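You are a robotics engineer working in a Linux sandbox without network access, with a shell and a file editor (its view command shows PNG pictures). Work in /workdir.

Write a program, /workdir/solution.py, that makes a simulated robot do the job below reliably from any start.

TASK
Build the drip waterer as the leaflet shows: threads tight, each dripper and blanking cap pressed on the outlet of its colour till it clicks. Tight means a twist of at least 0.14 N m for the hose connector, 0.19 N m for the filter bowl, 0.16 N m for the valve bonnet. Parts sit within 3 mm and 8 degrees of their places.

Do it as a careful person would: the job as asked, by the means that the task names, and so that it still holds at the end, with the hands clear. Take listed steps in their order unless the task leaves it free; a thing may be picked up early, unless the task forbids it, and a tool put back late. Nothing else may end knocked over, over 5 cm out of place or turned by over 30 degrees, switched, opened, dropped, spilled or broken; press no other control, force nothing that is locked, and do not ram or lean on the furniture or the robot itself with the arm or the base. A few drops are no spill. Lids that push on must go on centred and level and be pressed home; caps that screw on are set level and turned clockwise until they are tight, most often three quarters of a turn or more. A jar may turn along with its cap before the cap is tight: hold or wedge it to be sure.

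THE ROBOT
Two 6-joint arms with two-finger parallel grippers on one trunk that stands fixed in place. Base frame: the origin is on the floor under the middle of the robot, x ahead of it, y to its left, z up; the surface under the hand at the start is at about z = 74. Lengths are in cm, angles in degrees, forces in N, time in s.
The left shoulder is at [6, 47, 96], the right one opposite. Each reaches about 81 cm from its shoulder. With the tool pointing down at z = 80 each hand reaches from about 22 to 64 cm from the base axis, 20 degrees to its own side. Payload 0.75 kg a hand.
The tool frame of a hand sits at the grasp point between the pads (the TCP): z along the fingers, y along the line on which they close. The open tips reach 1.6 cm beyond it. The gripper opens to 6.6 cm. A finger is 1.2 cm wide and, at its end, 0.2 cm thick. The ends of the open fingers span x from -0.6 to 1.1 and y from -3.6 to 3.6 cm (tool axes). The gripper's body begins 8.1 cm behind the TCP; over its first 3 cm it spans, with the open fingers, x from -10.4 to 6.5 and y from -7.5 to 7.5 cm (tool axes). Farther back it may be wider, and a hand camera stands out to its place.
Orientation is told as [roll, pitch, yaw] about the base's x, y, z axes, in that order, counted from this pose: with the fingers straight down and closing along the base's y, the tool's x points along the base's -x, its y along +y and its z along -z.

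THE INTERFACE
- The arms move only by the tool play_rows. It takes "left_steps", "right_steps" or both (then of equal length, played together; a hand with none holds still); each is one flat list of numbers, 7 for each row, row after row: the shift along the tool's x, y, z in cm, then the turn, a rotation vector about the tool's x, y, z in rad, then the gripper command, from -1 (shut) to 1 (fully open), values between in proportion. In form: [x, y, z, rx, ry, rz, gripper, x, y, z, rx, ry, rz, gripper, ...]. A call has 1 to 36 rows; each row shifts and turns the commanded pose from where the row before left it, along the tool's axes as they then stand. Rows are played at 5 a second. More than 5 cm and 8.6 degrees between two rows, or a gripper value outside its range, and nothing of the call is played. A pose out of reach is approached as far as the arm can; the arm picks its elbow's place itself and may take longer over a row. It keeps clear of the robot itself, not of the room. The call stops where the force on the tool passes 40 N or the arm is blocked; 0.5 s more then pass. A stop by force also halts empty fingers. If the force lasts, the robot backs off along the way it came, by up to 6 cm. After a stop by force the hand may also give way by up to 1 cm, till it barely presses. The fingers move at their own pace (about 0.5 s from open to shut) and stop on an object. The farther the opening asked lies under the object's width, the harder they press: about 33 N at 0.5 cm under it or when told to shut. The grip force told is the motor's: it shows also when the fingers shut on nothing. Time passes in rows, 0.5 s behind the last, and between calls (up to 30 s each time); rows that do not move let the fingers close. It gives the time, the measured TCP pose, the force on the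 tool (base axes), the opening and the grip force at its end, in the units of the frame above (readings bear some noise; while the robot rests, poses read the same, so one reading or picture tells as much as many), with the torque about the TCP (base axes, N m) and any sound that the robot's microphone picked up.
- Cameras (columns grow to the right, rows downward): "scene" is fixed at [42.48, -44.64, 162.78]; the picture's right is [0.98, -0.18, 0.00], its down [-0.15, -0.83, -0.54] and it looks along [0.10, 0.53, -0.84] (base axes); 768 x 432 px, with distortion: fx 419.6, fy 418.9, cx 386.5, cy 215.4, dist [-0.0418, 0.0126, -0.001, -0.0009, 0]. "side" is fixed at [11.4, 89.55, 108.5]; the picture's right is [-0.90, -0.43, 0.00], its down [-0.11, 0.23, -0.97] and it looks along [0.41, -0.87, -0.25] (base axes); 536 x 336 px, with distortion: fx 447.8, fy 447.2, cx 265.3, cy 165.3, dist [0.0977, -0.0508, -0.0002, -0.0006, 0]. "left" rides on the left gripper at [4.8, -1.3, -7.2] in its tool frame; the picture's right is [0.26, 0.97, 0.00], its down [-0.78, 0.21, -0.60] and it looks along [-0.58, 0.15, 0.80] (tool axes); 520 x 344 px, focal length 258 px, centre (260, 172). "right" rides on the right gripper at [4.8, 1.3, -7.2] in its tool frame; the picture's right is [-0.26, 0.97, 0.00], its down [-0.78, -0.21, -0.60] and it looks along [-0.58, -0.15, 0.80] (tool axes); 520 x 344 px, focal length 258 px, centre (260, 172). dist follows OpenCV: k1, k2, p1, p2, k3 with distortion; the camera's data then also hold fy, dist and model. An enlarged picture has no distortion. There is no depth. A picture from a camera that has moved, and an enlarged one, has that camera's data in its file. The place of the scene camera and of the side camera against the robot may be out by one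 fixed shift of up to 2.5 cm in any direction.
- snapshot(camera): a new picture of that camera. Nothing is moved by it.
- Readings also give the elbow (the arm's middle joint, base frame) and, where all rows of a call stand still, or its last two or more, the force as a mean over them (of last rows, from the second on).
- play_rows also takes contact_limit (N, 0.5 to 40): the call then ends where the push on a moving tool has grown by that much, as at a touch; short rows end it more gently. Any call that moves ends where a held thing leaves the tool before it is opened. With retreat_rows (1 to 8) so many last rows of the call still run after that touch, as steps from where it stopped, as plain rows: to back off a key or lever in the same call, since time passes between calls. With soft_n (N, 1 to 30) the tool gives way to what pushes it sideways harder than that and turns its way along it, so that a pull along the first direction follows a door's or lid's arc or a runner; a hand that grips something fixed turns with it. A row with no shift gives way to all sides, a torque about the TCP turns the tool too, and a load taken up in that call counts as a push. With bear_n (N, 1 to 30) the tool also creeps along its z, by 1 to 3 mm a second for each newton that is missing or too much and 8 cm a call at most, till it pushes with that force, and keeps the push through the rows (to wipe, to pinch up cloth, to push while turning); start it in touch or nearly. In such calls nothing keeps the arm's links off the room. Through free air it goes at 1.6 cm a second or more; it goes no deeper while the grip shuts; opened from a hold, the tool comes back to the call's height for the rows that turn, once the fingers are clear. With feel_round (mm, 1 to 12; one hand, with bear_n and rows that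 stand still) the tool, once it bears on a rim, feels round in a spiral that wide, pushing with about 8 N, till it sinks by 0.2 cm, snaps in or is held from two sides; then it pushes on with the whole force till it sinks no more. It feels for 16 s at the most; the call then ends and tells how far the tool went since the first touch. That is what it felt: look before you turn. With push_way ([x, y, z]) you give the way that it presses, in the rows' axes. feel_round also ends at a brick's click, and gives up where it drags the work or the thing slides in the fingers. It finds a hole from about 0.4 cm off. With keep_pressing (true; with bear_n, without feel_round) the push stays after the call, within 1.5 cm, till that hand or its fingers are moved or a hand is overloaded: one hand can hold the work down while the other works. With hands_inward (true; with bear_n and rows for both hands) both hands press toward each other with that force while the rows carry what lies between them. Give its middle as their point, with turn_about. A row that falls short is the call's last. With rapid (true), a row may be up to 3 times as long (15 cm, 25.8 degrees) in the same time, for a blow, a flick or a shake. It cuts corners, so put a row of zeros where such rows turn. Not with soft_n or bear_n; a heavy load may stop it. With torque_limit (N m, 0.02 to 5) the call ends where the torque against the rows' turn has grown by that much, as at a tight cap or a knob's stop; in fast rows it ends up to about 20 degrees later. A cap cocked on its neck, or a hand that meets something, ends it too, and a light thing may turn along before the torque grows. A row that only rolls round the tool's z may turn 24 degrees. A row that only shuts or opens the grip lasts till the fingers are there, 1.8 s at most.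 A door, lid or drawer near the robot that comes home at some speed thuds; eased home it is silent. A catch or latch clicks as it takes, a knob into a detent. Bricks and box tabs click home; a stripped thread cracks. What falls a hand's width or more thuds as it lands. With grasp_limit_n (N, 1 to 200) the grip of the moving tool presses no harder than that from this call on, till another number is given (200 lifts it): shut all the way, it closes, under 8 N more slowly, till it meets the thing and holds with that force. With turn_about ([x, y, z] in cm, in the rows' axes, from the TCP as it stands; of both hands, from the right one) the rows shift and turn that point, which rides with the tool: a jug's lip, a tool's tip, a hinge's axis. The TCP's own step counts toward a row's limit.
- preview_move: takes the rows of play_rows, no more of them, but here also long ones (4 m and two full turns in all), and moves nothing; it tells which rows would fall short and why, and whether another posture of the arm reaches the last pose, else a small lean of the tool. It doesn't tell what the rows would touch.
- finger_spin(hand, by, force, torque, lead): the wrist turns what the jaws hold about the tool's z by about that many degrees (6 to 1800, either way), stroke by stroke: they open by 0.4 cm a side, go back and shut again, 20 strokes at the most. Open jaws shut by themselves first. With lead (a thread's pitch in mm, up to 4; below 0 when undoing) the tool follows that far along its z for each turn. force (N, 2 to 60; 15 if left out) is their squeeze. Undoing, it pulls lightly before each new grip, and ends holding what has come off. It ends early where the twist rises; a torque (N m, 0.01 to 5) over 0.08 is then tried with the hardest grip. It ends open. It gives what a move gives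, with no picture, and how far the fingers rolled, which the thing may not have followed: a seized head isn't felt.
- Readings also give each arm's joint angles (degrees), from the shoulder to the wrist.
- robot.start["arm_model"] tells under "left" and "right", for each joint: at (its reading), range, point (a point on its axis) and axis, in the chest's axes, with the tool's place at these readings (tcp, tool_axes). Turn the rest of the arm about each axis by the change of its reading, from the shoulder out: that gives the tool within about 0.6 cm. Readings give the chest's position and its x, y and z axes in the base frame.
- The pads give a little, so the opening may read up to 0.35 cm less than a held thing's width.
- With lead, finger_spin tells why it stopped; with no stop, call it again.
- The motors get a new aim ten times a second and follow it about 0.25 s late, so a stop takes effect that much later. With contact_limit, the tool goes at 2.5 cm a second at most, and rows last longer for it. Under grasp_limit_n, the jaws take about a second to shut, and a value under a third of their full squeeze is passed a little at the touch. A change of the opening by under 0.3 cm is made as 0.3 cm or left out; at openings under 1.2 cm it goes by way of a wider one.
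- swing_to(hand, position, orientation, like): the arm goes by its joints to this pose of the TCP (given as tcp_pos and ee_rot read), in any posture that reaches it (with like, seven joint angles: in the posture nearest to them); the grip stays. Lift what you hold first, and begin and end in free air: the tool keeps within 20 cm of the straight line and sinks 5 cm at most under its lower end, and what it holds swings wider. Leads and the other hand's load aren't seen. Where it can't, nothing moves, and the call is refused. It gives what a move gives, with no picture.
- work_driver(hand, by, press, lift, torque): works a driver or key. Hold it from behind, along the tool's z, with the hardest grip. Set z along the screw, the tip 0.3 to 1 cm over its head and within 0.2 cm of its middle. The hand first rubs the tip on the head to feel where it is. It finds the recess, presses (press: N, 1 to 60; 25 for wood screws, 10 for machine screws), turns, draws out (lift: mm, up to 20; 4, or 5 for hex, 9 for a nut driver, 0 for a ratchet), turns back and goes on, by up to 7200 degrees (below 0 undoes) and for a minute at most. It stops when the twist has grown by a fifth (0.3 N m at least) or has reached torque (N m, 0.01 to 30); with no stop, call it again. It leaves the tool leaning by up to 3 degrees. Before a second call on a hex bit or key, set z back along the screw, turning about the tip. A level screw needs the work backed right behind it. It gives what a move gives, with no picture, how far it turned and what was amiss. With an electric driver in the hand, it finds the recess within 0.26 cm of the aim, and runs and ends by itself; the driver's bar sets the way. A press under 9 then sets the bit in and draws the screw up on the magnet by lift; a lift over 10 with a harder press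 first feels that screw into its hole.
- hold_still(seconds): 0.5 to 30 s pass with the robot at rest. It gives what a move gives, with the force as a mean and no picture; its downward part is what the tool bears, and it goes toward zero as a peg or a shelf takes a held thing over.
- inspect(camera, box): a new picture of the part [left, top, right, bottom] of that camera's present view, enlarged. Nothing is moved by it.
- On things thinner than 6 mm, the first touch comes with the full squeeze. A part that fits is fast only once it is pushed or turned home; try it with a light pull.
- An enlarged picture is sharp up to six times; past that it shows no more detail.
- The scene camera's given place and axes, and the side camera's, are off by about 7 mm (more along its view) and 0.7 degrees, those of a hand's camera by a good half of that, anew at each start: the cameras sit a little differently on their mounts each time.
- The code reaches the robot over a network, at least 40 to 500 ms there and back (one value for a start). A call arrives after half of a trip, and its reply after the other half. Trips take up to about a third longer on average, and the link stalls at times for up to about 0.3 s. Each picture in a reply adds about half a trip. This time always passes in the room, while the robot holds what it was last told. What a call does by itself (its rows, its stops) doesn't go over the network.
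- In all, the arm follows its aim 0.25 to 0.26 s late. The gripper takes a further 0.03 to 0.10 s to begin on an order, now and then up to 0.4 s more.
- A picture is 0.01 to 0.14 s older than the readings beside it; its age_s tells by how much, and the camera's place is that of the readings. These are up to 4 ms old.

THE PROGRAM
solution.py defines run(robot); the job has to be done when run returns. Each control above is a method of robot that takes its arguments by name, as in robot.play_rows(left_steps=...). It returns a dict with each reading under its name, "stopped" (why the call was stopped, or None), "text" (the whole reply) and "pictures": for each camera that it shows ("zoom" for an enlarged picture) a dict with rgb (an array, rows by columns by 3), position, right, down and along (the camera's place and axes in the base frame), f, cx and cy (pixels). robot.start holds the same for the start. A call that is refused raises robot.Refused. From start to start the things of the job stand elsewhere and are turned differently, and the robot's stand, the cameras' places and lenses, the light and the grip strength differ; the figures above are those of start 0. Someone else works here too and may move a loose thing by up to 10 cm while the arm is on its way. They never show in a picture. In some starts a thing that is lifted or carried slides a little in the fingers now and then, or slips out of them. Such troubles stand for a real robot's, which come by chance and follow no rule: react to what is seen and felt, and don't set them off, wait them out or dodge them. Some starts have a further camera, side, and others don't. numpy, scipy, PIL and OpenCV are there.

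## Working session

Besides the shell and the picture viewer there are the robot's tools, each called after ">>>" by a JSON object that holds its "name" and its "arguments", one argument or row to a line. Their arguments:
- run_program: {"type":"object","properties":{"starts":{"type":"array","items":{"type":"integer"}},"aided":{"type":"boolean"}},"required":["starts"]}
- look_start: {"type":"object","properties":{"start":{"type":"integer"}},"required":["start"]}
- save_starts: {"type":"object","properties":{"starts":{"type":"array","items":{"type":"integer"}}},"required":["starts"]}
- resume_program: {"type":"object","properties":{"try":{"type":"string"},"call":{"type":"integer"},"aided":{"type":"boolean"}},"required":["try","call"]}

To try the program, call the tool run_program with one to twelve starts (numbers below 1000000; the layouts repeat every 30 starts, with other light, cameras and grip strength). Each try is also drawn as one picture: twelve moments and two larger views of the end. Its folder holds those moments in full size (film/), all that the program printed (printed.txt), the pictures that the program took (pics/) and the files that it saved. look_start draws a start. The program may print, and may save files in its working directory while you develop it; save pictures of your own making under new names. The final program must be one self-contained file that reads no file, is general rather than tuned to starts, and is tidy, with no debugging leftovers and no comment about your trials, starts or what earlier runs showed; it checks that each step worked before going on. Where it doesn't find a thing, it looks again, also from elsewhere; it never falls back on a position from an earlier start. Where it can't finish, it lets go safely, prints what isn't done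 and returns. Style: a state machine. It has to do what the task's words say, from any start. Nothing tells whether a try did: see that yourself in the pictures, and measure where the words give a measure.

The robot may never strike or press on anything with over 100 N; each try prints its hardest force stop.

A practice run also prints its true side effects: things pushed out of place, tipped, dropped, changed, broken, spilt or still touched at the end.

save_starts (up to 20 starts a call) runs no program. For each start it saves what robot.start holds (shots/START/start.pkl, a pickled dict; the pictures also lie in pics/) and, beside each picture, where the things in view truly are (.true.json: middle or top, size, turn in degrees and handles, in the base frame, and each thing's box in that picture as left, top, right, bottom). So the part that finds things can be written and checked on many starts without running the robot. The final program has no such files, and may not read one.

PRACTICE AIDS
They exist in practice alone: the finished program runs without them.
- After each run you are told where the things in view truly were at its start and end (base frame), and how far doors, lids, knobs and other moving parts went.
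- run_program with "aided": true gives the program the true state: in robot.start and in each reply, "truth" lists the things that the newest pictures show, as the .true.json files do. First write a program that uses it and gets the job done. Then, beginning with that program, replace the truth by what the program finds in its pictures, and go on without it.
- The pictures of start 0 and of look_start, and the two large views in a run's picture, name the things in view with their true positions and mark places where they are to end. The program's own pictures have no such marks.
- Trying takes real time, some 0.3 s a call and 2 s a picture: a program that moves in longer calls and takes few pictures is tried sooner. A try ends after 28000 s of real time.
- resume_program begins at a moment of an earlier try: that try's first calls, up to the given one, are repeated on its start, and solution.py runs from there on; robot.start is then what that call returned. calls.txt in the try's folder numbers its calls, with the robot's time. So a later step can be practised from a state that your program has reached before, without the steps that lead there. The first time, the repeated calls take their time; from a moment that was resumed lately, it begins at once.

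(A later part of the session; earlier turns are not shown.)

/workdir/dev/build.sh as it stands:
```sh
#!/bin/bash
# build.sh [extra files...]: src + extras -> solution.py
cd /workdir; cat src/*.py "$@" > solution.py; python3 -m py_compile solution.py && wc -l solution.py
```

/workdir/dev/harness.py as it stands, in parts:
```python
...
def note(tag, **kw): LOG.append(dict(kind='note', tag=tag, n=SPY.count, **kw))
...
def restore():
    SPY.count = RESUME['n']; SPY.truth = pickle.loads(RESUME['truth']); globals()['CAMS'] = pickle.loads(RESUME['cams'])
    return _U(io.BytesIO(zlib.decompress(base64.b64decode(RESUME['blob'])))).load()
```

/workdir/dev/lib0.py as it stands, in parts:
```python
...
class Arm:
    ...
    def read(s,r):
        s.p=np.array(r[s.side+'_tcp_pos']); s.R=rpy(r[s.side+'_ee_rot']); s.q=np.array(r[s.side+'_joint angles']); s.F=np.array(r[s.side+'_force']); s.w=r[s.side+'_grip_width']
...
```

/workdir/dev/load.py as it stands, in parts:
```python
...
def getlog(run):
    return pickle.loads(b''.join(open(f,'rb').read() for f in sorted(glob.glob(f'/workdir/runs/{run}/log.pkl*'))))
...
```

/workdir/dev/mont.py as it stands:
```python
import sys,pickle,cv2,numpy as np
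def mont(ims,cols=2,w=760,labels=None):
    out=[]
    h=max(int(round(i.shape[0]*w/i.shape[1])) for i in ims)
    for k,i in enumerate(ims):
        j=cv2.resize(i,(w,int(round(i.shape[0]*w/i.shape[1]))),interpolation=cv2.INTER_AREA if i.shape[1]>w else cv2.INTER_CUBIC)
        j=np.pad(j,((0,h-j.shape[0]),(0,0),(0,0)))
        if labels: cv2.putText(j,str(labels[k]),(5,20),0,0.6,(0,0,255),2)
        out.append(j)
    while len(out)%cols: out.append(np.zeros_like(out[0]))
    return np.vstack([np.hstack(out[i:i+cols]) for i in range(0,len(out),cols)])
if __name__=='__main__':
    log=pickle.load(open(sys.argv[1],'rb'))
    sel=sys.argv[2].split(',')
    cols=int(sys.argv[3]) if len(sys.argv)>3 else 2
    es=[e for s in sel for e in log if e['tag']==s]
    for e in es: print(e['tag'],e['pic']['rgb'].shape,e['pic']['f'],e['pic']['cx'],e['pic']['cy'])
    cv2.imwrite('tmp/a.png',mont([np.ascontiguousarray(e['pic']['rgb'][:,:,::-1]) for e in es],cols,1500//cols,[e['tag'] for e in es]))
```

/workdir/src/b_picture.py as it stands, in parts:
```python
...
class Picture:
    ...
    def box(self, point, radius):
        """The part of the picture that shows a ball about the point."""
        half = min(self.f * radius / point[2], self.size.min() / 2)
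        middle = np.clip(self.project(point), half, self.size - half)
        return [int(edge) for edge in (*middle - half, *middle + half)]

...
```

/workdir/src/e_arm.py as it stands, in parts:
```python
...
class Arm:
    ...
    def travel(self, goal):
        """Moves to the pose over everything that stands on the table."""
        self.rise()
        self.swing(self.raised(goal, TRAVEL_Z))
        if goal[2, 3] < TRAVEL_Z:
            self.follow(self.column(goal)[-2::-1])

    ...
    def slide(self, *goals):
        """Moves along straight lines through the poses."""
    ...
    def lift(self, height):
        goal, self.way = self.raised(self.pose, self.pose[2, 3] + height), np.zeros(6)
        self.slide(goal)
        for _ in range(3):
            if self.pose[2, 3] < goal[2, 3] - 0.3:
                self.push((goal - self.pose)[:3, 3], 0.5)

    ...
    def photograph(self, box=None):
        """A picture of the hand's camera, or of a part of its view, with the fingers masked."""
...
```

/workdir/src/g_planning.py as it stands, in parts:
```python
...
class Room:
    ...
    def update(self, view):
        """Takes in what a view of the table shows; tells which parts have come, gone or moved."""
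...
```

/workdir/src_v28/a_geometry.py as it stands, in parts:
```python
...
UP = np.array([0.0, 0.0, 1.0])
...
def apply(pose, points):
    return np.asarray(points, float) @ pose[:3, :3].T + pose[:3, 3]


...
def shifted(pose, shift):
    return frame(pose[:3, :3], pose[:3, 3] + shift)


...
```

>>> {"name": "run_program", "arguments": {
  "starts": [51,125,150,151,153,156,159,162,163,165,166,167],
  "aided": true
}}

```text
start 51: the program ran to its end; ended at 1810 s after 1140 calls; force stops 0; side effects: none; picture: runs/033_start51/film.png
truly, at the start (base frame, cm): drip manifold middle [58.1, 10.0, 77.5], turned -96.0 degrees; filter screen middle [57.0, 41.5, 76.6], turned -105.0 degrees; valve piston middle [67.6, 34.1, 75.7], turned -108.0 degrees; valve spring middle [59.5, 30.8, 75.0], turned -109.0 degrees; filter bowl middle [54.4, 49.4, 77.1], turned -71.0 degrees; valve bonnet middle [76.9, 52.4, 76.5], turned -111.0 degrees; hose connector middle [44.2, 32.3, 76.1], turned -77.0 degrees; blue dripper middle [49.6, -18.3, 75.5], turned -83.0 degrees; yellow dripper middle [57.2, -16.1, 75.5], turned -96.0 degrees; green dripper middle [48.3, -24.9, 75.5], turned -111.0 degrees; red dripper middle [64.4, -23.4, 75.5], turned -101.0 degrees; blanking cap middle [61.6, -17.3, 74.9], turned -116.0 degrees; blanking cap middle [57.7, -23.0, 74.9], turned -65.0 degrees
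truly, at the end (base frame, cm): drip manifold middle [45.7, 8.5, 77.5], turned -86.0 degrees; filter screen middle [45.2, 16.4, 82.4], turned -135.0 degrees; valve piston middle [45.7, 9.7, 81.5], turned -117.0 degrees; valve spring middle [45.6, 9.6, 83.2], turned -153.0 degrees; filter bowl middle [45.1, 16.5, 82.9], turned -117.0 degrees; valve bonnet middle [45.7, 9.7, 82.4], turned 167.0 degrees; hose connector middle [44.6, 23.3, 82.0], turned -131.0 degrees; blue dripper middle [48.7, 3.7, 81.4], turned -81.0 degrees; yellow dripper middle [49.4, -5.5, 81.4], turned -68.0 degrees; green dripper middle [43.9, -1.3, 81.4], turned -85.0 degrees; red dripper middle [44.2, -5.9, 81.4], turned -55.0 degrees; blanking cap middle [49.1, -0.9, 80.7], turned -59.0 degrees; blanking cap middle [43.5, 3.3, 80.7], turned -37.0 degrees
left: 0 {'states': 137, 'surveys': 2, 'vain surveys': 1, 'pulls': 2, 'lost': 1}

start 125: the program ran to its end; ended at 1277 s after 752 calls; force stops 0; side effects: none; picture: runs/033_start125/film.png
truly, at the start (base frame, cm): drip manifold middle [55.1, 17.4, 77.5], turned -101.0 degrees; filter screen middle [49.0, 54.0, 76.6], turned -68.0 degrees; valve piston middle [55.4, 45.4, 75.7], turned -60.0 degrees; valve spring middle [55.8, 39.5, 75.0], turned -98.0 degrees; filter bowl middle [52.1, 63.6, 77.1], turned -115.0 degrees; valve bonnet middle [60.9, 60.9, 76.5], turned -122.0 degrees; hose connector middle [45.2, 46.5, 76.1], turned -122.0 degrees; blue dripper middle [64.7, -4.9, 75.5], turned -109.0 degrees; yellow dripper middle [38.6, 0.7, 75.5], turned -102.0 degrees; green dripper middle [62.4, -23.6, 75.5], turned -63.0 degrees; red dripper middle [36.7, -6.0, 75.5], turned -91.0 degrees; blanking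 cap middle [49.8, -3.7, 74.9], turned -76.0 degrees; blanking cap middle [55.6, -20.7, 74.9], turned -110.0 degrees
truly, at the end (base frame, cm): drip manifold middle [46.8, 8.4, 77.5], turned -93.0 degrees; filter screen middle [47.2, 16.4, 82.4], turned -115.0 degrees; valve piston middle [46.9, 9.6, 81.5], turned -120.0 degrees; valve spring middle [46.5, 10.0, 83.6], turned -113.0 degrees; filter bowl middle [47.3, 16.4, 82.9], turned 180.0 degrees; valve bonnet middle [60.9, 60.9, 76.5], turned -122.0 degrees; hose connector middle [45.2, 46.5, 76.1], turned -122.0 degrees; blue dripper middle [64.7, -4.9, 75.5], turned -109.0 degrees; yellow dripper middle [46.7, -20.1, 75.5], turned -125.0 degrees; green dripper middle [62.4, -23.6, 75.5], turned -63.0 degrees; red dripper middle [36.7, -6.0, 75.5], turned -91.0 degrees; blanking cap middle [54.7, -29.7, 74.9], turned -101.0 degrees; blanking cap middle [55.6, -20.7, 74.9], turned -110.0 degrees
749 !! survey  GiveUp the valve spring can't be found
Not finished: the valve spring can't be found. Not done: valve spring, valve bonnet, hose connector, blue dripper, yellow dripper, green dripper, red dripper, blanking cap, blanking cap.
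left: 9 {'states': 70, 'surveys': 8, 'moves': 2, 'pulls': 2, 'vain surveys': 6}

start 150: the program ran to its end; ended at 1746 s after 1008 calls; force stops 0; side effects: none; picture: runs/033_start150/film.png
truly, at the start (base frame, cm): drip manifold middle [60.4, 11.3, 77.5], turned -96.0 degrees; filter screen middle [62.0, 33.5, 76.6], turned -111.0 degrees; valve piston middle [45.7, 31.0, 75.7], turned -78.0 degrees; valve spring middle [50.6, 36.2, 75.0], turned -69.0 degrees; filter bowl middle [40.9, 45.9, 77.1], turned -83.0 degrees; valve bonnet middle [52.0, 49.8, 76.5], turned -107.0 degrees; hose connector middle [44.6, 23.3, 76.1], turned -101.0 degrees; blue dripper middle [63.8, -18.1, 75.5], turned -71.0 degrees; yellow dripper middle [51.2, -18.2, 75.5], turned -73.0 degrees; green dripper middle [55.8, -21.7, 75.5], turned -75.0 degrees; red dripper middle [42.8, -10.5, 75.5], turned -81.0 degrees; blanking cap middle [57.9, -16.1, 74.9], turned -102.0 degrees; blanking cap middle [61.0, -30.0, 74.9], turned -56.0 degrees
truly, at the end (base frame, cm): drip manifold middle [44.2, 9.1, 77.5], turned -82.0 degrees; filter screen middle [43.1, 17.0, 82.4], turned -136.0 degrees; valve piston middle [44.1, 10.2, 81.5], turned -108.0 degrees; valve spring middle [44.0, 10.2, 83.2], turned -113.0 degrees; filter bowl middle [43.2, 17.0, 82.9], turned -106.0 degrees; valve bonnet middle [44.1, 10.2, 82.4], turned -146.0 degrees; hose connector middle [42.3, 23.7, 82.0], turned -146.0 degrees; blue dripper middle [47.5, 4.4, 81.4], turned -32.0 degrees; yellow dripper middle [48.7, -4.7, 81.4], turned -63.0 degrees; green dripper middle [42.9, -0.8, 81.4], turned -28.0 degrees; red dripper middle [43.5, -5.4, 81.4], turned -78.0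 degrees; blanking cap middle [42.3, 3.8, 80.7], turned -80.0 degrees; blanking cap middle [48.1, -0.1, 80.7], turned -25.0 degrees
left: 0 {'states': 124, 'surveys': 1, 'moves': 2, 'pulls': 2}

start 151: the program ran to its end; ended at 1484 s after 935 calls; force stops 0; side effects: none; picture: runs/033_start151/film.png
truly, at the start (base frame, cm): drip manifold middle [53.2, 12.5, 77.5], turned -106.0 degrees; filter screen middle [60.9, 34.6, 76.6], turned -76.0 degrees; valve piston middle [70.0, 36.2, 75.7], turned -57.0 degrees; valve spring middle [55.8, 43.5, 75.0], turned -94.0 degrees; filter bowl middle [39.7, 48.7, 77.1], turned -71.0 degrees; valve bonnet middle [72.2, 49.7, 76.5], turned -107.0 degrees; hose connector middle [37.9, 29.4, 76.1], turned -77.0 degrees; blue dripper middle [62.4, -9.5, 75.5], turned -127.0 degrees; yellow dripper middle [53.9, -9.7, 75.5], turned -115.0 degrees; green dripper middle [64.0, -28.8, 75.5], turned -102.0 degrees; red dripper middle [48.3, -14.6, 75.5], turned -57.0 degrees; blanking cap middle [52.6, -15.7, 74.9], turned -101.0 degrees; blanking cap middle [50.9, -22.4, 74.9], turned -69.0 degrees
truly, at the end (base frame, cm): drip manifold middle [44.7, 10.6, 77.5], turned -99.0 degrees; filter screen middle [45.9, 18.5, 82.4], turned -14.0 degrees; valve piston middle [44.8, 11.8, 81.5], turned -74.0 degrees; valve spring middle [44.8, 11.8, 83.2], turned -131.0 degrees; filter bowl middle [45.9, 18.5, 82.9], turned -117.0 degrees; valve bonnet middle [44.9, 11.7, 82.4], turned -175.0 degrees; hose connector middle [47.0, 25.2, 82.0], turned -94.0 degrees; blue dripper middle [46.5, 5.2, 81.4], turned -116.0 degrees; yellow dripper middle [45.0, -3.9, 81.4], turned -105.0 degrees; green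 dripper middle [40.6, 1.5, 81.4], turned -46.0 degrees; red dripper middle [39.9, -3.1, 81.4], turned -22.0 degrees; blanking cap middle [41.3, 6.0, 80.7], turned -75.0 degrees; blanking cap middle [45.8, 0.7, 80.7], turned -46.0 degrees
left: 0 {'states': 114, 'surveys': 1, 'pulls': 1}

start 153: the program ran to its end; ended at 1791 s after 1000 calls; force stops 0; side effects: none; picture: runs/033_start153/film.png
truly, at the start (base frame, cm): drip manifold middle [56.7, 12.3, 77.5], turned -96.0 degrees; filter screen middle [40.2, 42.4, 76.6], turned -118.0 degrees; valve piston middle [68.0, 37.2, 75.7], turned -112.0 degrees; valve spring middle [48.9, 44.8, 75.0], turned -68.0 degrees; filter bowl middle [44.8, 51.8, 77.1], turned -88.0 degrees; valve bonnet middle [67.0, 54.0, 76.5], turned -77.0 degrees; hose connector middle [40.5, 31.0, 76.1], turned -114.0 degrees; blue dripper middle [54.8, -9.5, 75.5], turned -103.0 degrees; yellow dripper middle [58.9, -19.8, 75.5], turned -92.0 degrees; green dripper middle [45.6, -24.3, 75.5], turned -78.0 degrees; red dripper middle [41.9, -10.0, 75.5], turned -88.0 degrees; blanking cap middle [51.9, -18.2, 74.9], turned -70.0 degrees; blanking cap middle [62.7, -29.8, 74.9], turned -106.0 degrees
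truly, at the end (base frame, cm): drip manifold middle [44.4, 9.7, 77.5], turned -86.0 degrees; filter screen middle [43.9, 17.7, 82.4], turned -146.0 degrees; valve piston middle [44.3, 10.9, 81.5], turned 174.0 degrees; valve spring middle [44.4, 10.9, 83.2], turned -107.0 degrees; filter bowl middle [43.9, 17.7, 82.9], turned -141.0 degrees; valve bonnet middle [44.3, 10.9, 82.4], turned -140.0 degrees; hose connector middle [43.4, 24.4, 82.0], turned -155.0 degrees; blue dripper middle [47.3, 4.8, 81.4], turned -129.0 degrees; yellow dripper middle [47.8, -4.3, 81.4], turned -43.0 degrees; green dripper middle [42.4, -0.1, 81.4], turned -50.0 degrees; red dripper middle [42.6, -4.7, 81.4], turned -84.0 degrees; blanking cap middle [42.1, 4.5, 80.7], turned -48.0 degrees; blanking cap middle [47.5, 0.3, 80.7], turned -43.0 degrees
left: 0 {'states': 131, 'surveys': 2, 'moves': 1, 'pulls': 2}

start 156: the program ran to its end; ended at 1547 s after 953 calls; force stops 0; side effects: none; picture: runs/033_start156/film.png
truly, at the start (base frame, cm): drip manifold middle [54.8, 10.4, 77.5], turned -86.0 degrees; filter screen middle [46.5, 32.1, 76.6], turned -102.0 degrees; valve piston middle [59.2, 34.4, 75.7], turned -91.0 degrees; valve spring middle [53.7, 37.3, 75.0], turned -83.0 degrees; filter bowl middle [42.7, 45.9, 77.1], turned -111.0 degrees; valve bonnet middle [62.6, 43.1, 76.5], turned -83.0 degrees; hose connector middle [40.8, 24.7, 76.1], turned -61.0 degrees; blue dripper middle [58.6, -26.0, 75.5], turned -122.0 degrees; yellow dripper middle [41.6, -14.1, 75.5], turned -73.0 degrees; green dripper middle [50.6, -33.0, 75.5], turned -65.0 degrees; red dripper middle [53.2, -17.7, 75.5], turned -81.0 degrees; blanking cap middle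 [60.1, -12.1, 74.9], turned -113.0 degrees; blanking cap middle [60.7, -18.7, 74.9], turned -58.0 degrees
truly, at the end (base frame, cm): drip manifold middle [45.5, 7.5, 77.5], turned -78.0 degrees; filter screen middle [44.0, 15.3, 82.4], turned -117.0 degrees; valve piston middle [45.2, 8.6, 81.5], turned -50.0 degrees; valve spring middle [45.2, 8.6, 83.2], turned -109.0 degrees; filter bowl middle [43.9, 15.3, 82.9], turned -136.0 degrees; valve bonnet middle [45.3, 8.7, 82.4], turned -137.0 degrees; hose connector middle [42.6, 22.0, 82.0], turned -84.0 degrees; blue dripper middle [49.1, 3.1, 81.4], turned -96.0 degrees; yellow dripper middle [50.9, -5.9, 81.4], turned -71.0 degrees; green dripper middle [44.9, -2.4, 81.4], turned -35.0 degrees; red dripper middle [45.8, -7.0, 81.4], turned -57.0 degrees; blanking cap middle [50.0, -1.4, 80.7], turned -89.0 degrees; blanking cap middle [44.0, 2.1, 80.7], turned -23.0 degrees
left: 0 {'states': 119, 'surveys': 1, 'moves': 1, 'pulls': 1}

start 159: the program ran to its end; ended at 1803 s after 989 calls; force stops 0; side effects: none; picture: runs/033_start159/film.png
truly, at the start (base frame, cm): drip manifold middle [51.3, 7.6, 77.5], turned -111.0 degrees; filter screen middle [48.9, 31.0, 76.6], turned -80.0 degrees; valve piston middle [58.5, 29.2, 75.7], turned -64.0 degrees; valve spring middle [54.8, 34.6, 75.0], turned -84.0 degrees; filter bowl middle [53.1, 50.0, 77.1], turned -111.0 degrees; valve bonnet middle [66.2, 42.4, 76.5], turned -99.0 degrees; hose connector middle [63.5, 31.5, 76.1], turned -83.0 degrees; blue dripper middle [62.1, -23.6, 75.5], turned -94.0 degrees; yellow dripper middle [40.0, -14.9, 75.5], turned -67.0 degrees; green dripper middle [52.2, -17.4, 75.5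], turned -126.0 degrees; red dripper middle [42.1, -20.8, 75.5], turned -99.0 degrees; blanking cap middle [59.7, -19.5, 74.9], turned -84.0 degrees; blanking cap middle [57.6, -35.7, 74.9], turned -106.0 degrees
truly, at the end (base frame, cm): drip manifold middle [46.3, 9.3, 77.5], turned -104.0 degrees; filter screen middle [48.3, 17.1, 82.4], turned -92.0 degrees; valve piston middle [46.6, 10.5, 81.5], turned -86.0 degrees; valve spring middle [46.5, 10.5, 83.2], turned -39.0 degrees; filter bowl middle [48.3, 17.1, 82.9], turned -139.0 degrees; valve bonnet middle [46.6, 10.5, 82.4], turned -125.0 degrees; hose connector middle [50.0, 23.7, 82.0], turned -117.0 degrees; blue dripper middle [47.6, 3.9, 81.4], turned -18.0 degrees; yellow dripper middle [45.3, -5.1, 81.4], turned -67.0 degrees; green dripper middle [41.4, 0.7, 81.4], turned -106.0 degrees; red dripper middle [40.3, -3.8, 81.4], turned -80.0 degrees; blanking cap middle [46.5, -0.6, 80.7], turned -33.0 degrees; blanking cap middle [42.6, 5.1, 80.7], turned -68.0 degrees
left: 0 {'states': 125, 'surveys': 2, 'pulls': 1}

start 162: the program ran to its end; ended at 1421 s after 880 calls; force stops 0; side effects: none; picture: runs/033_start162/film.png
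truly, at the start (base frame, cm): drip manifold middle [52.3, 8.5, 77.5], turned -80.0 degrees; filter screen middle [44.2, 40.4, 76.6], turned -91.0 degrees; valve piston middle [60.8, 38.7, 75.7], turned -105.0 degrees; valve spring middle [54.7, 41.7, 75.0], turned -122.0 degrees; filter bowl middle [47.0, 50.1, 77.1], turned -51.0 degrees; valve bonnet middle [64.5, 49.2, 76.5], turned -120.0 degrees; hose connector middle [56.8, 33.1, 76.1], turned -75.0 degrees; blue dripper middle [58.5, -21.9, 75.5], turned -90.0 degrees; yellow dripper middle [37.5, -11.5, 75.5], turned -110.0 degrees; green dripper middle [44.1, -22.2, 75.5], turned -122.0 degrees; red dripper middle [53.6, -21.0, 75.5], turned -105.0 degrees; blanking cap middle [58.5, -13.0, 74.9], turned -111.0 degrees; blanking cap middle [68.7, -28.6, 74.9], turned -91.0 degrees
truly, at the end (base frame, cm): drip manifold middle [44.7, 8.0, 77.5], turned -72.0 degrees; filter screen middle [42.3, 15.5, 82.4], turned -119.0 degrees; valve piston middle [44.3, 9.1, 81.5], turned -59.0 degrees; filter bowl middle [42.3, 15.6, 82.9], turned -107.0 degrees; valve bonnet middle [44.4, 9.1, 82.4], turned -174.0 degrees; hose connector middle [40.2, 22.1, 82.0], turned -116.0 degrees; blue dripper middle [48.8, 4.0, 81.4], turned -28.0 degrees; yellow dripper middle [51.6, -4.7, 81.4], turned -115.0 degrees; green dripper middle [45.2, -2.0, 81.4], turned -105.0 degrees; red dripper middle [46.6, -6.3, 81.4], turned -80.0 degrees; blanking cap middle [43.8, 2.4, 80.7], turned -78.0 degrees; blanking cap middle [50.2, -0.4, 80.7], turned -69.0 degrees
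left: 0 {'states': 113, 'surveys': 1, 'pulls': 1}

start 163: the program ran to its end; ended at 1972 s after 1205 calls; force stops 0; side effects: none; picture: runs/033_start163/film.png
truly, at the start (base frame, cm): drip manifold middle [54.6, 17.1, 77.5], turned -85.0 degrees; filter screen middle [51.0, 52.5, 76.6], turned -62.0 degrees; valve piston middle [67.2, 43.9, 75.7], turned -102.0 degrees; valve spring middle [63.2, 44.7, 75.0], turned -85.0 degrees; filter bowl middle [43.4, 53.4, 77.1], turned -126.0 degrees; valve bonnet middle [64.2, 52.2, 76.5], turned -66.0 degrees; hose connector middle [53.2, 43.1, 76.1], turned -83.0 degrees; blue dripper middle [59.3, -16.0, 75.5], turned -77.0 degrees; yellow dripper middle [39.2, 0.3, 75.5], turned -106.0 degrees; green dripper middle [40.3, -12.0, 75.5], turned -62.0 degrees; red dripper middle [46.3, -4.0, 75.5], turned -84.0 degrees; blanking cap middle [53.7, -4.1, 74.9], turned -57.0 degrees; blanking cap middle [53.3, -23.1, 74.9], turned -57.0 degrees
truly, at the end (base frame, cm): drip manifold middle [44.8, 8.3, 77.5], turned -72.0 degrees; filter screen middle [42.3, 16.0, 82.4], turned -107.0 degrees; valve piston middle [44.4, 9.4, 81.5], turned -72.0 degrees; valve spring middle [44.4, 9.4, 83.2], turned -133.0 degrees; filter bowl middle [42.3, 15.9, 82.9], turned 174.0 degrees; valve bonnet middle [44.4, 9.4, 82.4], turned -115.0 degrees; hose connector middle [40.2, 22.4, 82.0], turned -126.0 degrees; blue dripper middle [48.8, 4.4, 81.4], turned 2.0 degrees; yellow dripper middle [51.7, -4.4, 81.4], turned -121.0 degrees; green dripper middle [45.3, -1.6, 81.4], turned -56.0 degrees; red dripper middle [46.7, -6.0, 81.4], turned -75.0 degrees; blanking cap middle [50.2, 0.0,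 80.7], turned -74.0 degrees; blanking cap middle [43.9, 2.7, 80.7], turned -44.0 degrees
785 !! align blue dripper Refused row 2 steps farther than a row can; nothing moved
829 !! align blue dripper Refused row 2 steps farther than a row can; nothing moved
left: 0 {'states': 149, 'surveys': 1, 'moves': 3, 'pulls': 2, 'bumps': 2}

start 165: the program ran to its end; ended at 1285 s after 865 calls; force stops 0; side effects: none; picture: runs/033_start165/film.png
truly, at the start (base frame, cm): drip manifold middle [51.7, 8.0, 77.5], turned -71.0 degrees; filter screen middle [53.2, 32.0, 76.6], turned -104.0 degrees; valve piston middle [59.1, 37.7, 75.7], turned -93.0 degrees; valve spring middle [63.2, 41.0, 75.0], turned -66.0 degrees; filter bowl middle [41.8, 49.7, 77.1], turned -125.0 degrees; valve bonnet middle [66.4, 47.7, 76.5], turned -73.0 degrees; hose connector middle [49.3, 37.4, 76.1], turned -115.0 degrees; blue dripper middle [61.9, -16.9, 75.5], turned -81.0 degrees; yellow dripper middle [52.0, -18.5, 75.5], turned -93.0 degrees; green dripper middle [52.6, -29.7, 75.5], turned -101.0 degrees; red dripper middle [57.6, -27.3, 75.5], turned -94.0 degrees; blanking cap middle [56.6, -15.1, 74.9], turned -88.0 degrees; blanking cap middle [48.0, -22.5, 74.9], turned -74.0 degrees
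truly, at the end (base frame, cm): drip manifold middle [44.6, 5.6, 77.5], turned -64.0 degrees; filter screen middle [41.0, 12.8, 82.4], turned -129.0 degrees; filter bowl middle [41.1, 12.8, 82.9], turned 177.0 degrees; valve bonnet middle [44.1, 6.7, 82.4], turned -129.0 degrees; hose connector middle [38.1, 18.9, 82.0], turned -157.0 degrees; blue dripper middle [49.1, 2.3, 81.4], turned -48.0 degrees; yellow dripper middle [53.1, -6.0, 81.4], turned -83.0 degrees; green dripper middle [46.4, -4.1, 81.4], turned -70.0 degrees; red dripper middle [48.5, -8.3, 81.4], turned -142.0 degrees; blanking cap middle [51.1, -1.9, 80.7], turned -71.0 degrees; blanking cap middle [44.4, 0.0, 80.7], turned -55.0 degrees
left: 0 {'states': 113, 'surveys': 1, 'pulls': 1}

start 166: the program ran to its end; ended at 1481 s after 962 calls; force stops 0; side effects: none; picture: runs/033_start166/film.png
truly, at the start (base frame, cm): drip manifold middle [52.5, 12.0, 77.5], turned -92.0 degrees; filter screen middle [39.1, 32.2, 76.6], turned -59.0 degrees; valve piston middle [65.4, 34.6, 75.7], turned -55.0 degrees; valve spring middle [56.2, 43.9, 75.0], turned -52.0 degrees; filter bowl middle [43.4, 38.3, 77.1], turned -82.0 degrees; valve bonnet middle [47.7, 50.5, 76.5], turned -122.0 degrees; hose connector middle [57.1, 36.7, 76.1], turned -94.0 degrees; blue dripper middle [50.5, -10.4, 75.5], turned -89.0 degrees; yellow dripper middle [37.5, -7.3, 75.5], turned -118.0 degrees; green dripper middle [40.1, -18.1, 75.5], turned -61.0 degrees; red dripper middle [59.4, -10.7, 75.5], turned -78.0 degrees; blanking cap middle [56.8, -18.1, 74.9], turned -59.0 degrees; blanking cap middle [59.9, -24.8, 74.9], turned -104.0 degrees
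truly, at the end (base frame, cm): drip manifold middle [41.6, 10.4, 77.5], turned -82.0 degrees; filter screen middle [40.4, 18.3, 82.4], turned -112.0 degrees; valve piston middle [41.4, 11.5, 81.5], turned -127.0 degrees; filter bowl middle [40.5, 18.3, 82.9], turned -119.0 degrees; valve bonnet middle [41.4, 11.6, 82.4], turned -177.0 degrees; hose connector middle [39.5, 25.1, 82.0], turned -161.0 degrees; blue dripper middle [44.8, 5.8, 81.4], turned -74.0 degrees; yellow dripper middle [46.1, -3.3, 81.4], turned -120.0 degrees; green dripper middle [40.3, 0.5, 81.4], turned -50.0 degrees; red dripper middle [40.9, -4.0, 81.4], turned -61.0 degrees; blanking cap middle [39.7, 5.1, 80.7], turned -11.0 degrees; blanking cap middle [45.4, 1.2, 80.7], turned -46.0 degrees
left: 0 {'states': 120, 'surveys': 1, 'moves': 1, 'pulls': 1}

start 167: the program ran to its end; ended at 1462 s after 979 calls; force stops 0; side effects: none; picture: runs/033_start167/film.png
truly, at the start (base frame, cm): drip manifold middle [56.7, 9.6, 77.5], turned -98.0 degrees; filter screen middle [41.5, 40.8, 76.6], turned -101.0 degrees; valve piston middle [63.8, 38.2, 75.7], turned -125.0 degrees; valve spring middle [53.3, 39.7, 75.0], turned -115.0 degrees; filter bowl middle [41.6, 52.0, 77.1], turned -104.0 degrees; valve bonnet middle [49.8, 50.8, 76.5], turned -111.0 degrees; hose connector middle [41.0, 25.7, 76.1], turned -92.0 degrees; blue dripper middle [62.9, -12.7, 75.5], turned -78.0 degrees; yellow dripper middle [52.0, -17.6, 75.5], turned -128.0 degrees; green dripper middle [60.2, -24.9, 75.5], turned -91.0 degrees; red dripper middle [39.1, -11.5, 75.5], turned -93.0 degrees; blanking cap middle [46.3, -16.0, 74.9], turned -113.0 degrees; blanking cap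 middle [69.3, -18.0, 74.9], turned -85.0 degrees
truly, at the end (base frame, cm): drip manifold middle [42.3, 10.4, 77.5], turned -83.0 degrees; filter screen middle [41.4, 18.3, 82.4], turned -127.0 degrees; valve piston middle [42.2, 11.6, 81.5], turned -91.0 degrees; valve spring middle [42.2, 11.6, 83.2], turned -151.0 degrees; filter bowl middle [41.4, 18.4, 82.9], turned -142.0 degrees; valve bonnet middle [42.2, 11.6, 82.4], turned -159.0 degrees; hose connector middle [40.6, 25.1, 82.0], turned -102.0 degrees; blue dripper middle [45.5, 5.8, 81.4], turned -48.0 degrees; yellow dripper middle [46.5, -3.4, 81.4], turned -115.0 degrees; green dripper middle [40.8, 0.6, 81.4], turned -40.0 degrees; red dripper middle [41.3, -4.0, 81.4], turned -99.0 degrees; blanking cap middle [40.3, 5.2, 80.7], turned -99.0 degrees; blanking cap middle [46.0, 1.2, 80.7], turned -97.0 degrees
left: 0 {'states': 120, 'surveys': 1, 'moves': 1, 'pulls': 2}
```

```bash
cd /workdir; grep -n "spring" runs/033_start125/trace.txt | head -5 | cut -c1-200; awk '$2>=500 && $2<=640' runs/033_start125/trace.txt | cut -c1-260; echo; awk '$2>=765 && $2<=835' runs/033_start163/trace.txt | cut -c1-260
```

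```text
3: 162 102 survey > choose  +spring@55,39:1.86 +connector@45,46:1.79 +piston@55,45:1.75 / +bonnet@60,60:1.91 +bowl@52,63:1.84 / / / +screen@48,53:1.74 / +green@62,-23:1.64 +cap@55,-20:1.62 / +yellow@3
42: 723 428 choose > approach valve spring -> seat tilt 0 az 0 at [55.82 39.46]
63:1190 707 survey > choose  / +spring@80,16:1.27 /
65:1198 712 examine > choose  valve spring 1 views s0.20 tilt 90 h89 at [80.79 15.96 74.68] truth [([46.5, 10.0, 83.6], 37)]
67:1269 749 !! survey  GiveUp the valve spring can't be found
 835 501 check > recheck  m86/106 s0.62 seen [-0.17 -0.51 -0.05]
 852 514 recheck > choose  m133/161 s0.58 seen [-0.6  -0.64 -0.11] m143/167 s0.59 seen [-0.7  -0.57 -0.04] m155/176 s0.68 seen [-0.46 -0.76 -0.11]
 852 514 choose > survey 
 914 547 survey > choose  / / / / / / / / / / /
 914 547 choose > survey 
 980 589 survey > choose  / / / / / / / / / /
 980 589 choose > survey 
1050 626 survey > choose  / / / / / / / / / / /
1050 626 choose > survey 

1277 767 approach > take  / s0.86
1291 775 take > carry w 2.28 held-plan [ 0.1  -0.    0.05] set3:0.08
1298 778 carry > align 
1308 785 !! align blue dripper Refused row 2 steps farther than a row can; nothing moved
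1311 786 after_bump > set_down  s0.88 m61/64 set3:0.08 s0.60 s0.85 m69/72
1328 798 set_down > choose  s0.86 s0.87 set1:0.34
1328 798 choose > approach blue dripper -> seat tilt 26 az -20 at [ 57.24 -39.94]
1335 803 approach > choose  +blue@58,-39:1.62 /
1335 803 choose > approach blue dripper -> seat tilt 26 az -20 at [ 58.35 -39.73]
1349 813 approach > take  / s0.84
1359 818 take > carry w 2.28 held-plan [ 0.28 -0.    0.24] set2:0.07
1367 821 carry > align 
1379 829 !! align blue dripper Refused row 2 steps farther than a row can; nothing moved
1382 830 after_bump > set_down  s0.91 m65/68 set4:0.10 s0.53 s0.81 m80/85
```

```bash
cd /workdir; awk '$2>=428 && $2<=502' runs/033_start125/trace.txt | cut -c1-300; cat > tmp/q.py <<'EOF'
exec(open('/workdir/dev/load.py').read())
log=getlog('033_start125')
for e in log:
    if e['kind'] not in('note','check') and 440<=e['n']<=514 and e['r'].get('truth'):
        t=[(t['centre'],t['tilt']) for t in e['r']['truth'] if t['name']=='valve spring'];p=[(t['centre'],t['tilt']) for t in e['r']['truth'] if t['name']=='valve piston']
        print(e['n'],e['tag'],t,p,e['r'].get('left_grip_width'))
log=getlog('033_start163')
for e in log:
    if e['kind']=='play_rows' and 776<=e['n']<=786:
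        print(e['n'],e['tag'],e['r']['right_joint angles'],e['r']['right_tcp_pos'],e['r']['right_ee_rot'])
EOF
python3 tmp/q.py; rm -f tmp/a.png; python3 dev/fits.py 033_start125 455-514
```

```text
 723 428 check > tick_off  m49/56 s0.71 seen [-0.07  0.02  0.15]
 723 428 choose > approach valve spring -> seat tilt 0 az 0 at [55.82 39.46]
 738 438 approach > take  / s0.62
 751 445 take > carry w 1.43 held-plan [0.16 0.   0.33] set3:0.07
 759 448 carry > align 
 775 459 align > insert foot [0.01 0.03 1.27] inhand [ 0.53 -0.15  0.12] [-5.5  0.2] F [ 3. -2.  3.] s0.52 s0.65 m92/104 set4:0.05 s0.70 m88/100 set1:0.04 s0.68 m88/100
 782 466 insert > align foot [0.21 0.04 2.33] inhand [ 0.44 -0.14  0.06] [-5.4  0.2] F [-4.  4. -5.] s0.79 m87/98
 822 489 align > insert foot [-0.07 -0.06  1.53] inhand [ 0.45 -0.16  0.03] [-5.3  0.1] F [-6.  6.  1.] s0.73 m92/107 set2:0.07 s0.71 m89/103 set3:0.04 s0.75 m87/100 set4:0.03 s0.73 m90/101 set4:0.07 s0.71 m89/102
 834 499 insert > check  comb0 [-0.09  0.02  1.53]>[-0.53 -0.1   0.42] s0.65 s0.67 m81/92
 835 501 check > recheck  m86/106 s0.62 seen [-0.17 -0.51 -0.05]
440 take valve spring [([55.8, 39.5, 75.0], 0)] [([46.9, 9.6, 81.5], 0)] 2.73
441 take valve spring [([55.8, 39.5, 75.0], 0)] [([46.9, 9.6, 81.5], 0)] 2.73
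442 take valve spring [([55.8, 39.5, 75.0], 0)] [([46.9, 9.6, 81.5], 0)] 2.73
443 take valve spring [([55.8, 39.5, 75.0], 0)] [([46.9, 9.6, 81.5], 0)] 2.73
444 take valve spring [([55.7, 39.3, 75.0], 0)] [([46.9, 9.6, 81.5], 0)] 1.43
445 take valve spring [([55.5, 39.4, 77.3], 1)] [([46.9, 9.6, 81.5], 0)] 1.43
446 carry valve spring [([55.3, 39.4, 92.1], 0)] [([46.9, 9.6, 81.5], 0)] 1.43
447 carry valve spring [([47.2, 9.4, 92.2], 0)] [([46.9, 9.6, 81.5], 0)] 1.43
448 carry valve spring [([46.9, 9.5, 85.9], 0)] [([46.9, 9.6, 81.5], 0)] 1.43
449 align valve spring [([46.9, 9.5, 85.8], 0)] [([46.9, 9.6, 81.5], 0)] 1.43
450 align valve spring [([46.9, 9.5, 85.8], 0)] [([46.9, 9.6, 81.5], 0)] None
451 align valve spring [([46.7, 9.8, 84.3], 5)] [([46.9, 9.6, 81.5], 0)] 1.43
452 align valve spring [([46.8, 9.7, 84.9], 5)] [([46.9, 9.6, 81.5], 0)] 1.43
453 align valve spring [([47.0, 9.8, 84.8], 5)] [([46.9, 9.6, 81.5], 0)] 1.43
454 align valve spring [([46.9, 9.8, 84.5], 5)] [([46.9, 9.6, 81.5], 0)] 1.43
455 align valve spring [([46.9, 9.8, 84.5], 5)] [([46.9, 9.6, 81.5], 0)] 1.43
456 align valve spring [([46.9, 9.8, 84.5], 5)] [([46.9, 9.6, 81.5], 0)] None
457 align valve spring [([46.8, 9.8, 84.6], 5)] [([46.9, 9.6, 81.5], 0)] 1.43
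458 align valve spring [([46.8, 9.8, 84.6], 6)] [([46.9, 9.6, 81.5], 0)] 1.43
459 align valve spring [([46.7, 9.8, 84.6], 6)] [([46.9, 9.6, 81.5], 0)] None
460 insert valve spring [([46.7, 9.8, 84.5], 6)] [([46.9, 9.6, 81.5], 0)] 1.43
461 insert valve spring [([46.8, 9.7, 84.4], 5)] [([46.9, 9.6, 81.5], 0)] 1.43
462 insert valve spring [([46.7, 9.7, 84.3], 5)] [([46.9, 9.6, 81.5], 0)] 1.43
463 insert valve spring [([46.8, 9.7, 84.2], 4)] [([47.0, 9.6, 81.5], 2)] 1.43
464 insert valve spring [([46.8, 9.7, 84.2], 3)] [([47.0, 9.6, 81.5], 2)] 1.43
465 insert valve spring [([46.8, 9.7, 84.2], 3)] [([47.0, 9.6, 81.5], 2)] None
466 insert valve spring [([46.9, 9.5, 85.7], 2)] [([47.0, 9.6, 81.5], 0)] 1.43
467 align valve spring [([46.9, 9.5, 85.9], 2)] [([47.0, 9.6, 81.5], 0)] 1.43
468 align valve spring [([46.9, 9.5, 85.9], 2)] [([47.0, 9.6, 81.5], 0)] None
469 align valve spring [([46.6, 9.8, 84.4], 3)] [([47.0, 9.6, 81.5], 0)] 1.43
470 align valve spring [([46.8, 9.9, 85.1], 2)] [([47.0, 9.6, 81.5], 0)] 1.43
471 align valve spring [([46.8, 9.9, 85.0], 2)] [([47.0, 9.6, 81.5], 0)] 1.43
472 align valve spring [([46.8, 9.9, 85.0], 2)] [([47.0, 9.6, 81.5], 0)] None
473 align valve spring [([46.6, 9.8, 84.8], 2)] [([47.0, 9.6, 81.5], 0)] 1.43
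474 align valve spring [([46.8, 9.9, 84.5], 2)] [([47.0, 9.6, 81.5], 0)] 1.43
475 align valve spring [([46.8, 9.9, 85.0], 2)] [([47.0, 9.6, 81.5], 0)] 1.43
476 align valve spring [([46.8, 9.9, 85.0], 2)] [([47.0, 9.6, 81.5], 0)] 1.43
477 align valve spring [([46.8, 9.9, 85.0], 2)] [([47.0, 9.6, 81.5], 0)] None
478 align valve spring [([46.7, 10.0, 84.8], 2)] [([47.0, 9.6, 81.5], 0)] 1.43
479 align valve spring [([46.6, 9.9, 84.6], 2)] [([47.0, 9.6, 81.5], 0)] 1.43
480 align valve spring [([46.9, 9.8, 84.7], 2)] [([47.0, 9.6, 81.5], 0)] 1.43
481 align valve spring [([46.8, 9.9, 84.9], 2)] [([47.0, 9.6, 81.5], 0)] 1.43
482 align valve spring [([46.8, 9.9, 84.8], 2)] [([47.0, 9.6, 81.5], 0)] 1.43
483 align valve spring [([46.8, 9.9, 84.8], 2)] [([47.0, 9.6, 81.5], 0)] None
484 align valve spring [([46.6, 9.9, 84.9], 2)] [([47.0, 9.6, 81.5], 0)] 1.43
485 align valve spring [([46.7, 9.8, 84.5], 3)] [([47.0, 9.6, 81.5], 0)] 1.43
486 align valve spring [([47.0, 9.7, 84.9], 2)] [([47.0, 9.6, 81.5], 0)] 1.43
487 align valve spring [([46.7, 9.8, 85.0], 2)] [([47.0, 9.6, 81.5], 0)] 1.43
488 align valve spring [([46.7, 9.8, 85.0], 2)] [([47.0, 9.6, 81.5], 0)] 1.43
489 align valve spring [([46.7, 9.8, 85.0], 2)] [([47.0, 9.6, 81.5], 0)] None
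490 insert valve spring [([46.4, 10.1, 84.1], 14)] [([47.0, 9.6, 81.5], 1)] 1.43
491 insert valve spring [([46.4, 10.1, 84.0], 16)] [([47.0, 9.6, 81.5], 1)] 1.43
492 insert valve spring [([46.5, 10.0, 83.9], 22)] [([47.0, 9.6, 81.5], 0)] 1.33
493 insert valve spring [([46.5, 9.9, 83.9], 22)] [([47.0, 9.6, 81.5], 0)] 1.33
494 insert valve spring [([46.5, 9.9, 83.9], 23)] [([46.9, 9.6, 81.5], 0)] 1.33
495 insert valve spring [([46.5, 9.9, 83.9], 23)] [([46.9, 9.6, 81.5], 0)] 1.33
496 insert valve spring [([46.5, 9.9, 83.9], 23)] [([46.9, 9.6, 81.5], 0)] None
497 insert valve spring [([46.6, 9.9, 84.2], 25)] [([46.9, 9.6, 81.5], 0)] 1.33
498 insert valve spring [([46.5, 10.0, 83.6], 37)] [([46.9, 9.6, 81.5], 0)] 2.21
499 insert valve spring [([46.5, 10.0, 83.6], 37)] [([46.9, 9.6, 81.5], 0)] 2.21
500 check valve spring [([46.5, 10.0, 83.6], 37)] [([46.9, 9.6, 81.5], 0)] 2.21
501 check valve spring [([46.5, 10.0, 83.6], 37)] [([46.9, 9.6, 81.5], 0)] None
502 recheck valve spring [([46.5, 10.0, 83.6], 37)] [([46.9, 9.6, 81.5], 0)] 6.58
503 recheck valve spring [([46.5, 10.0, 83.6], 37)] [([46.9, 9.6, 81.5], 0)] 6.58
504 recheck valve spring [([46.5, 10.0, 83.6], 37)] [([46.9, 9.6, 81.5], 0)] 6.58
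505 recheck valve spring [([46.5, 10.0, 83.6], 37)] [([46.9, 9.6, 81.5], 0)] 6.58
506 recheck valve spring [([46.5, 10.0, 83.6], 37)] [([46.9, 9.6, 81.5], 0)] None
507 recheck valve spring [([46.5, 10.0, 83.6], 37)] [([46.9, 9.6, 81.5], 0)] 6.58
508 recheck valve spring [([46.5, 10.0, 83.6], 37)] [([46.9, 9.6, 81.5], 0)] 6.58
509 recheck valve spring [([46.5, 10.0, 83.6], 37)] [([46.9, 9.6, 81.5], 0)] 6.58
510 recheck valve spring [([46.5, 10.0, 83.6], 37)] [([46.9, 9.6, 81.5], 0)] None
511 recheck valve spring [([46.5, 10.0, 83.6], 37)] [([46.9, 9.6, 81.5], 0)] 6.58
512 recheck valve spring [([46.5, 10.0, 83.6], 37)] [([46.9, 9.6, 81.5], 0)] 6.58
513 recheck valve spring [([46.5, 10.0, 83.6], 37)] [([46.9, 9.6, 81.5], 0)] 6.58
514 recheck valve spring [([46.5, 10.0, 83.6], 37)] [([46.9, 9.6, 81.5], 0)] None
776 carry blue dripper [28.8, 36.3, 0.0, 63.9, 4.4, 52.8, 1.3] [59.04, -16.49, 93.63] [5.5, -26.9, 24.3]
777 carry blue dripper [49.3, 51.6, 0.0, 34.6, 3.5, 65.9, 2.3] [48.48, 4.18, 94.41] [5.2, -27.8, 45.1]
778 carry blue dripper [49.4, 53.5, 0.0, 48.3, 4.0, 50.4, 1.9] [48.35, 4.09, 85.28] [5.4, -27.5, 44.4]
779 align blue dripper [49.4, 53.5, 0.0, 48.4, 4.0, 50.3, 1.9] [48.35, 4.08, 85.25] [5.4, -27.6, 44.4]
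781 align blue dripper [49.4, 53.6, 0.0, 52.3, 3.8, 45.0, 2.0] [48.47, 3.9, 83.43] [5.3, -28.9, 44.0]
782 align blue dripper [49.3, 52.5, 0.0, 52.8, 4.2, 46.6, 2.2] [48.14, 3.55, 84.05] [5.8, -27.8, 43.4]
783 align blue dripper [49.3, 52.2, 0.0, 52.8, 4.0, 45.9, 2.3] [48.32, 3.75, 84.54] [5.7, -28.8, 43.5]
784 align blue dripper [49.3, 52.2, 0.0, 52.8, 4.0, 45.9, 2.3] [48.32, 3.73, 84.51] [5.7, -28.8, 43.5]
786 after_bump blue dripper [49.2, 48.4, 0.0, 43.6, 3.6, 59.7, 2.2] [48.17, 3.58, 92.81] [5.3, -28.1, 44.7]
```

View /workdir/tmp/a.png

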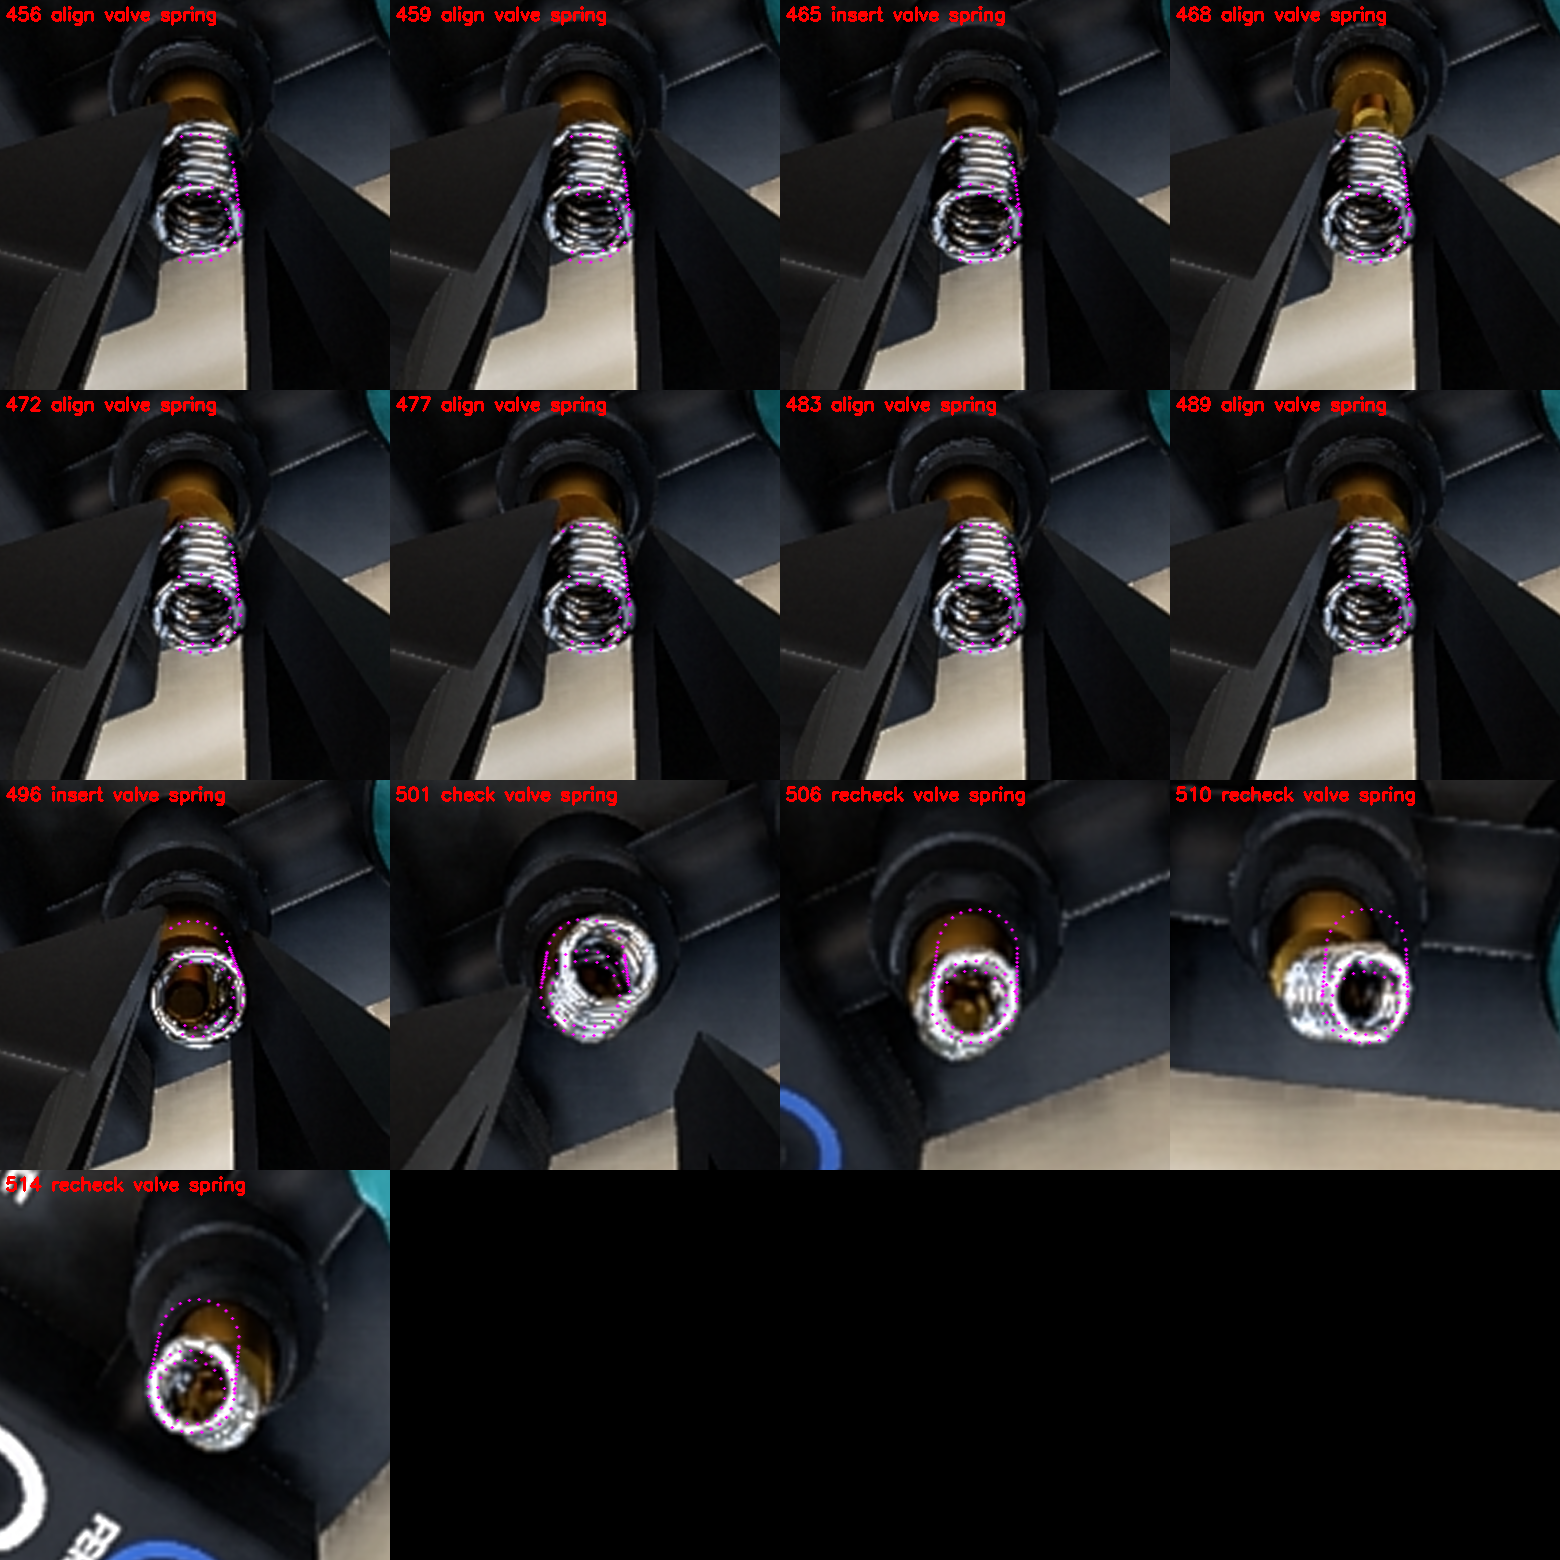

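```bash
cd /workdir; cat dev/resume.py; cat > dev/x_zoom.py <<'EOF'
def main(robot):
    job, name = restore(); job.arm.update({**job.arm.reply}); SPY.job = job; arm = job.arm; kind = job.part.kind
    def shot(tag):
        SPY.tag = tag; p = arm.photograph(); arm.photograph(p.box(apply(job.held, kind.height / 2 * UP), 2.2)); note('held', T=job.held)
    shot('high')
    arm.slide(shifted(arm.pose, -0.9 * UP)); shot('low')
    arm.lift(4); shot('higher')
    arm.travel(shifted(arm.pose, (0, 18, 0))); shot('wood')
EOF
python3 dev/resume.py 033_start125 "align valve spring"; dev/build.sh dev/harness.py tmp/resume.py dev/trace.py dev/x_zoom.py
```

```text
import sys,pickle,glob
log=pickle.loads(b''.join(open(f,'rb').read() for f in sorted(glob.glob(f'/workdir/runs/{sys.argv[1]}/log.pkl*'))));cs=[e for e in log if e['kind']=='check']
if len(sys.argv)<3: print([(i,e['tag'],e['n']) for i,e in enumerate(cs)]);sys.exit()
e=cs[int(sys.argv[2])] if sys.argv[2].lstrip('-').isdigit() else [e for e in cs if e['tag']==sys.argv[2]][-1]
open('/workdir/tmp/resume.py','w').write('RESUME = '+repr(dict(n=e['n'],blob=e['blob'],truth=pickle.dumps(e['truth']),cams=pickle.dumps(e['cams'])))+'\n');print(e['tag'],'call',e['n'])
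align valve spring call 466
2347 solution.py
```

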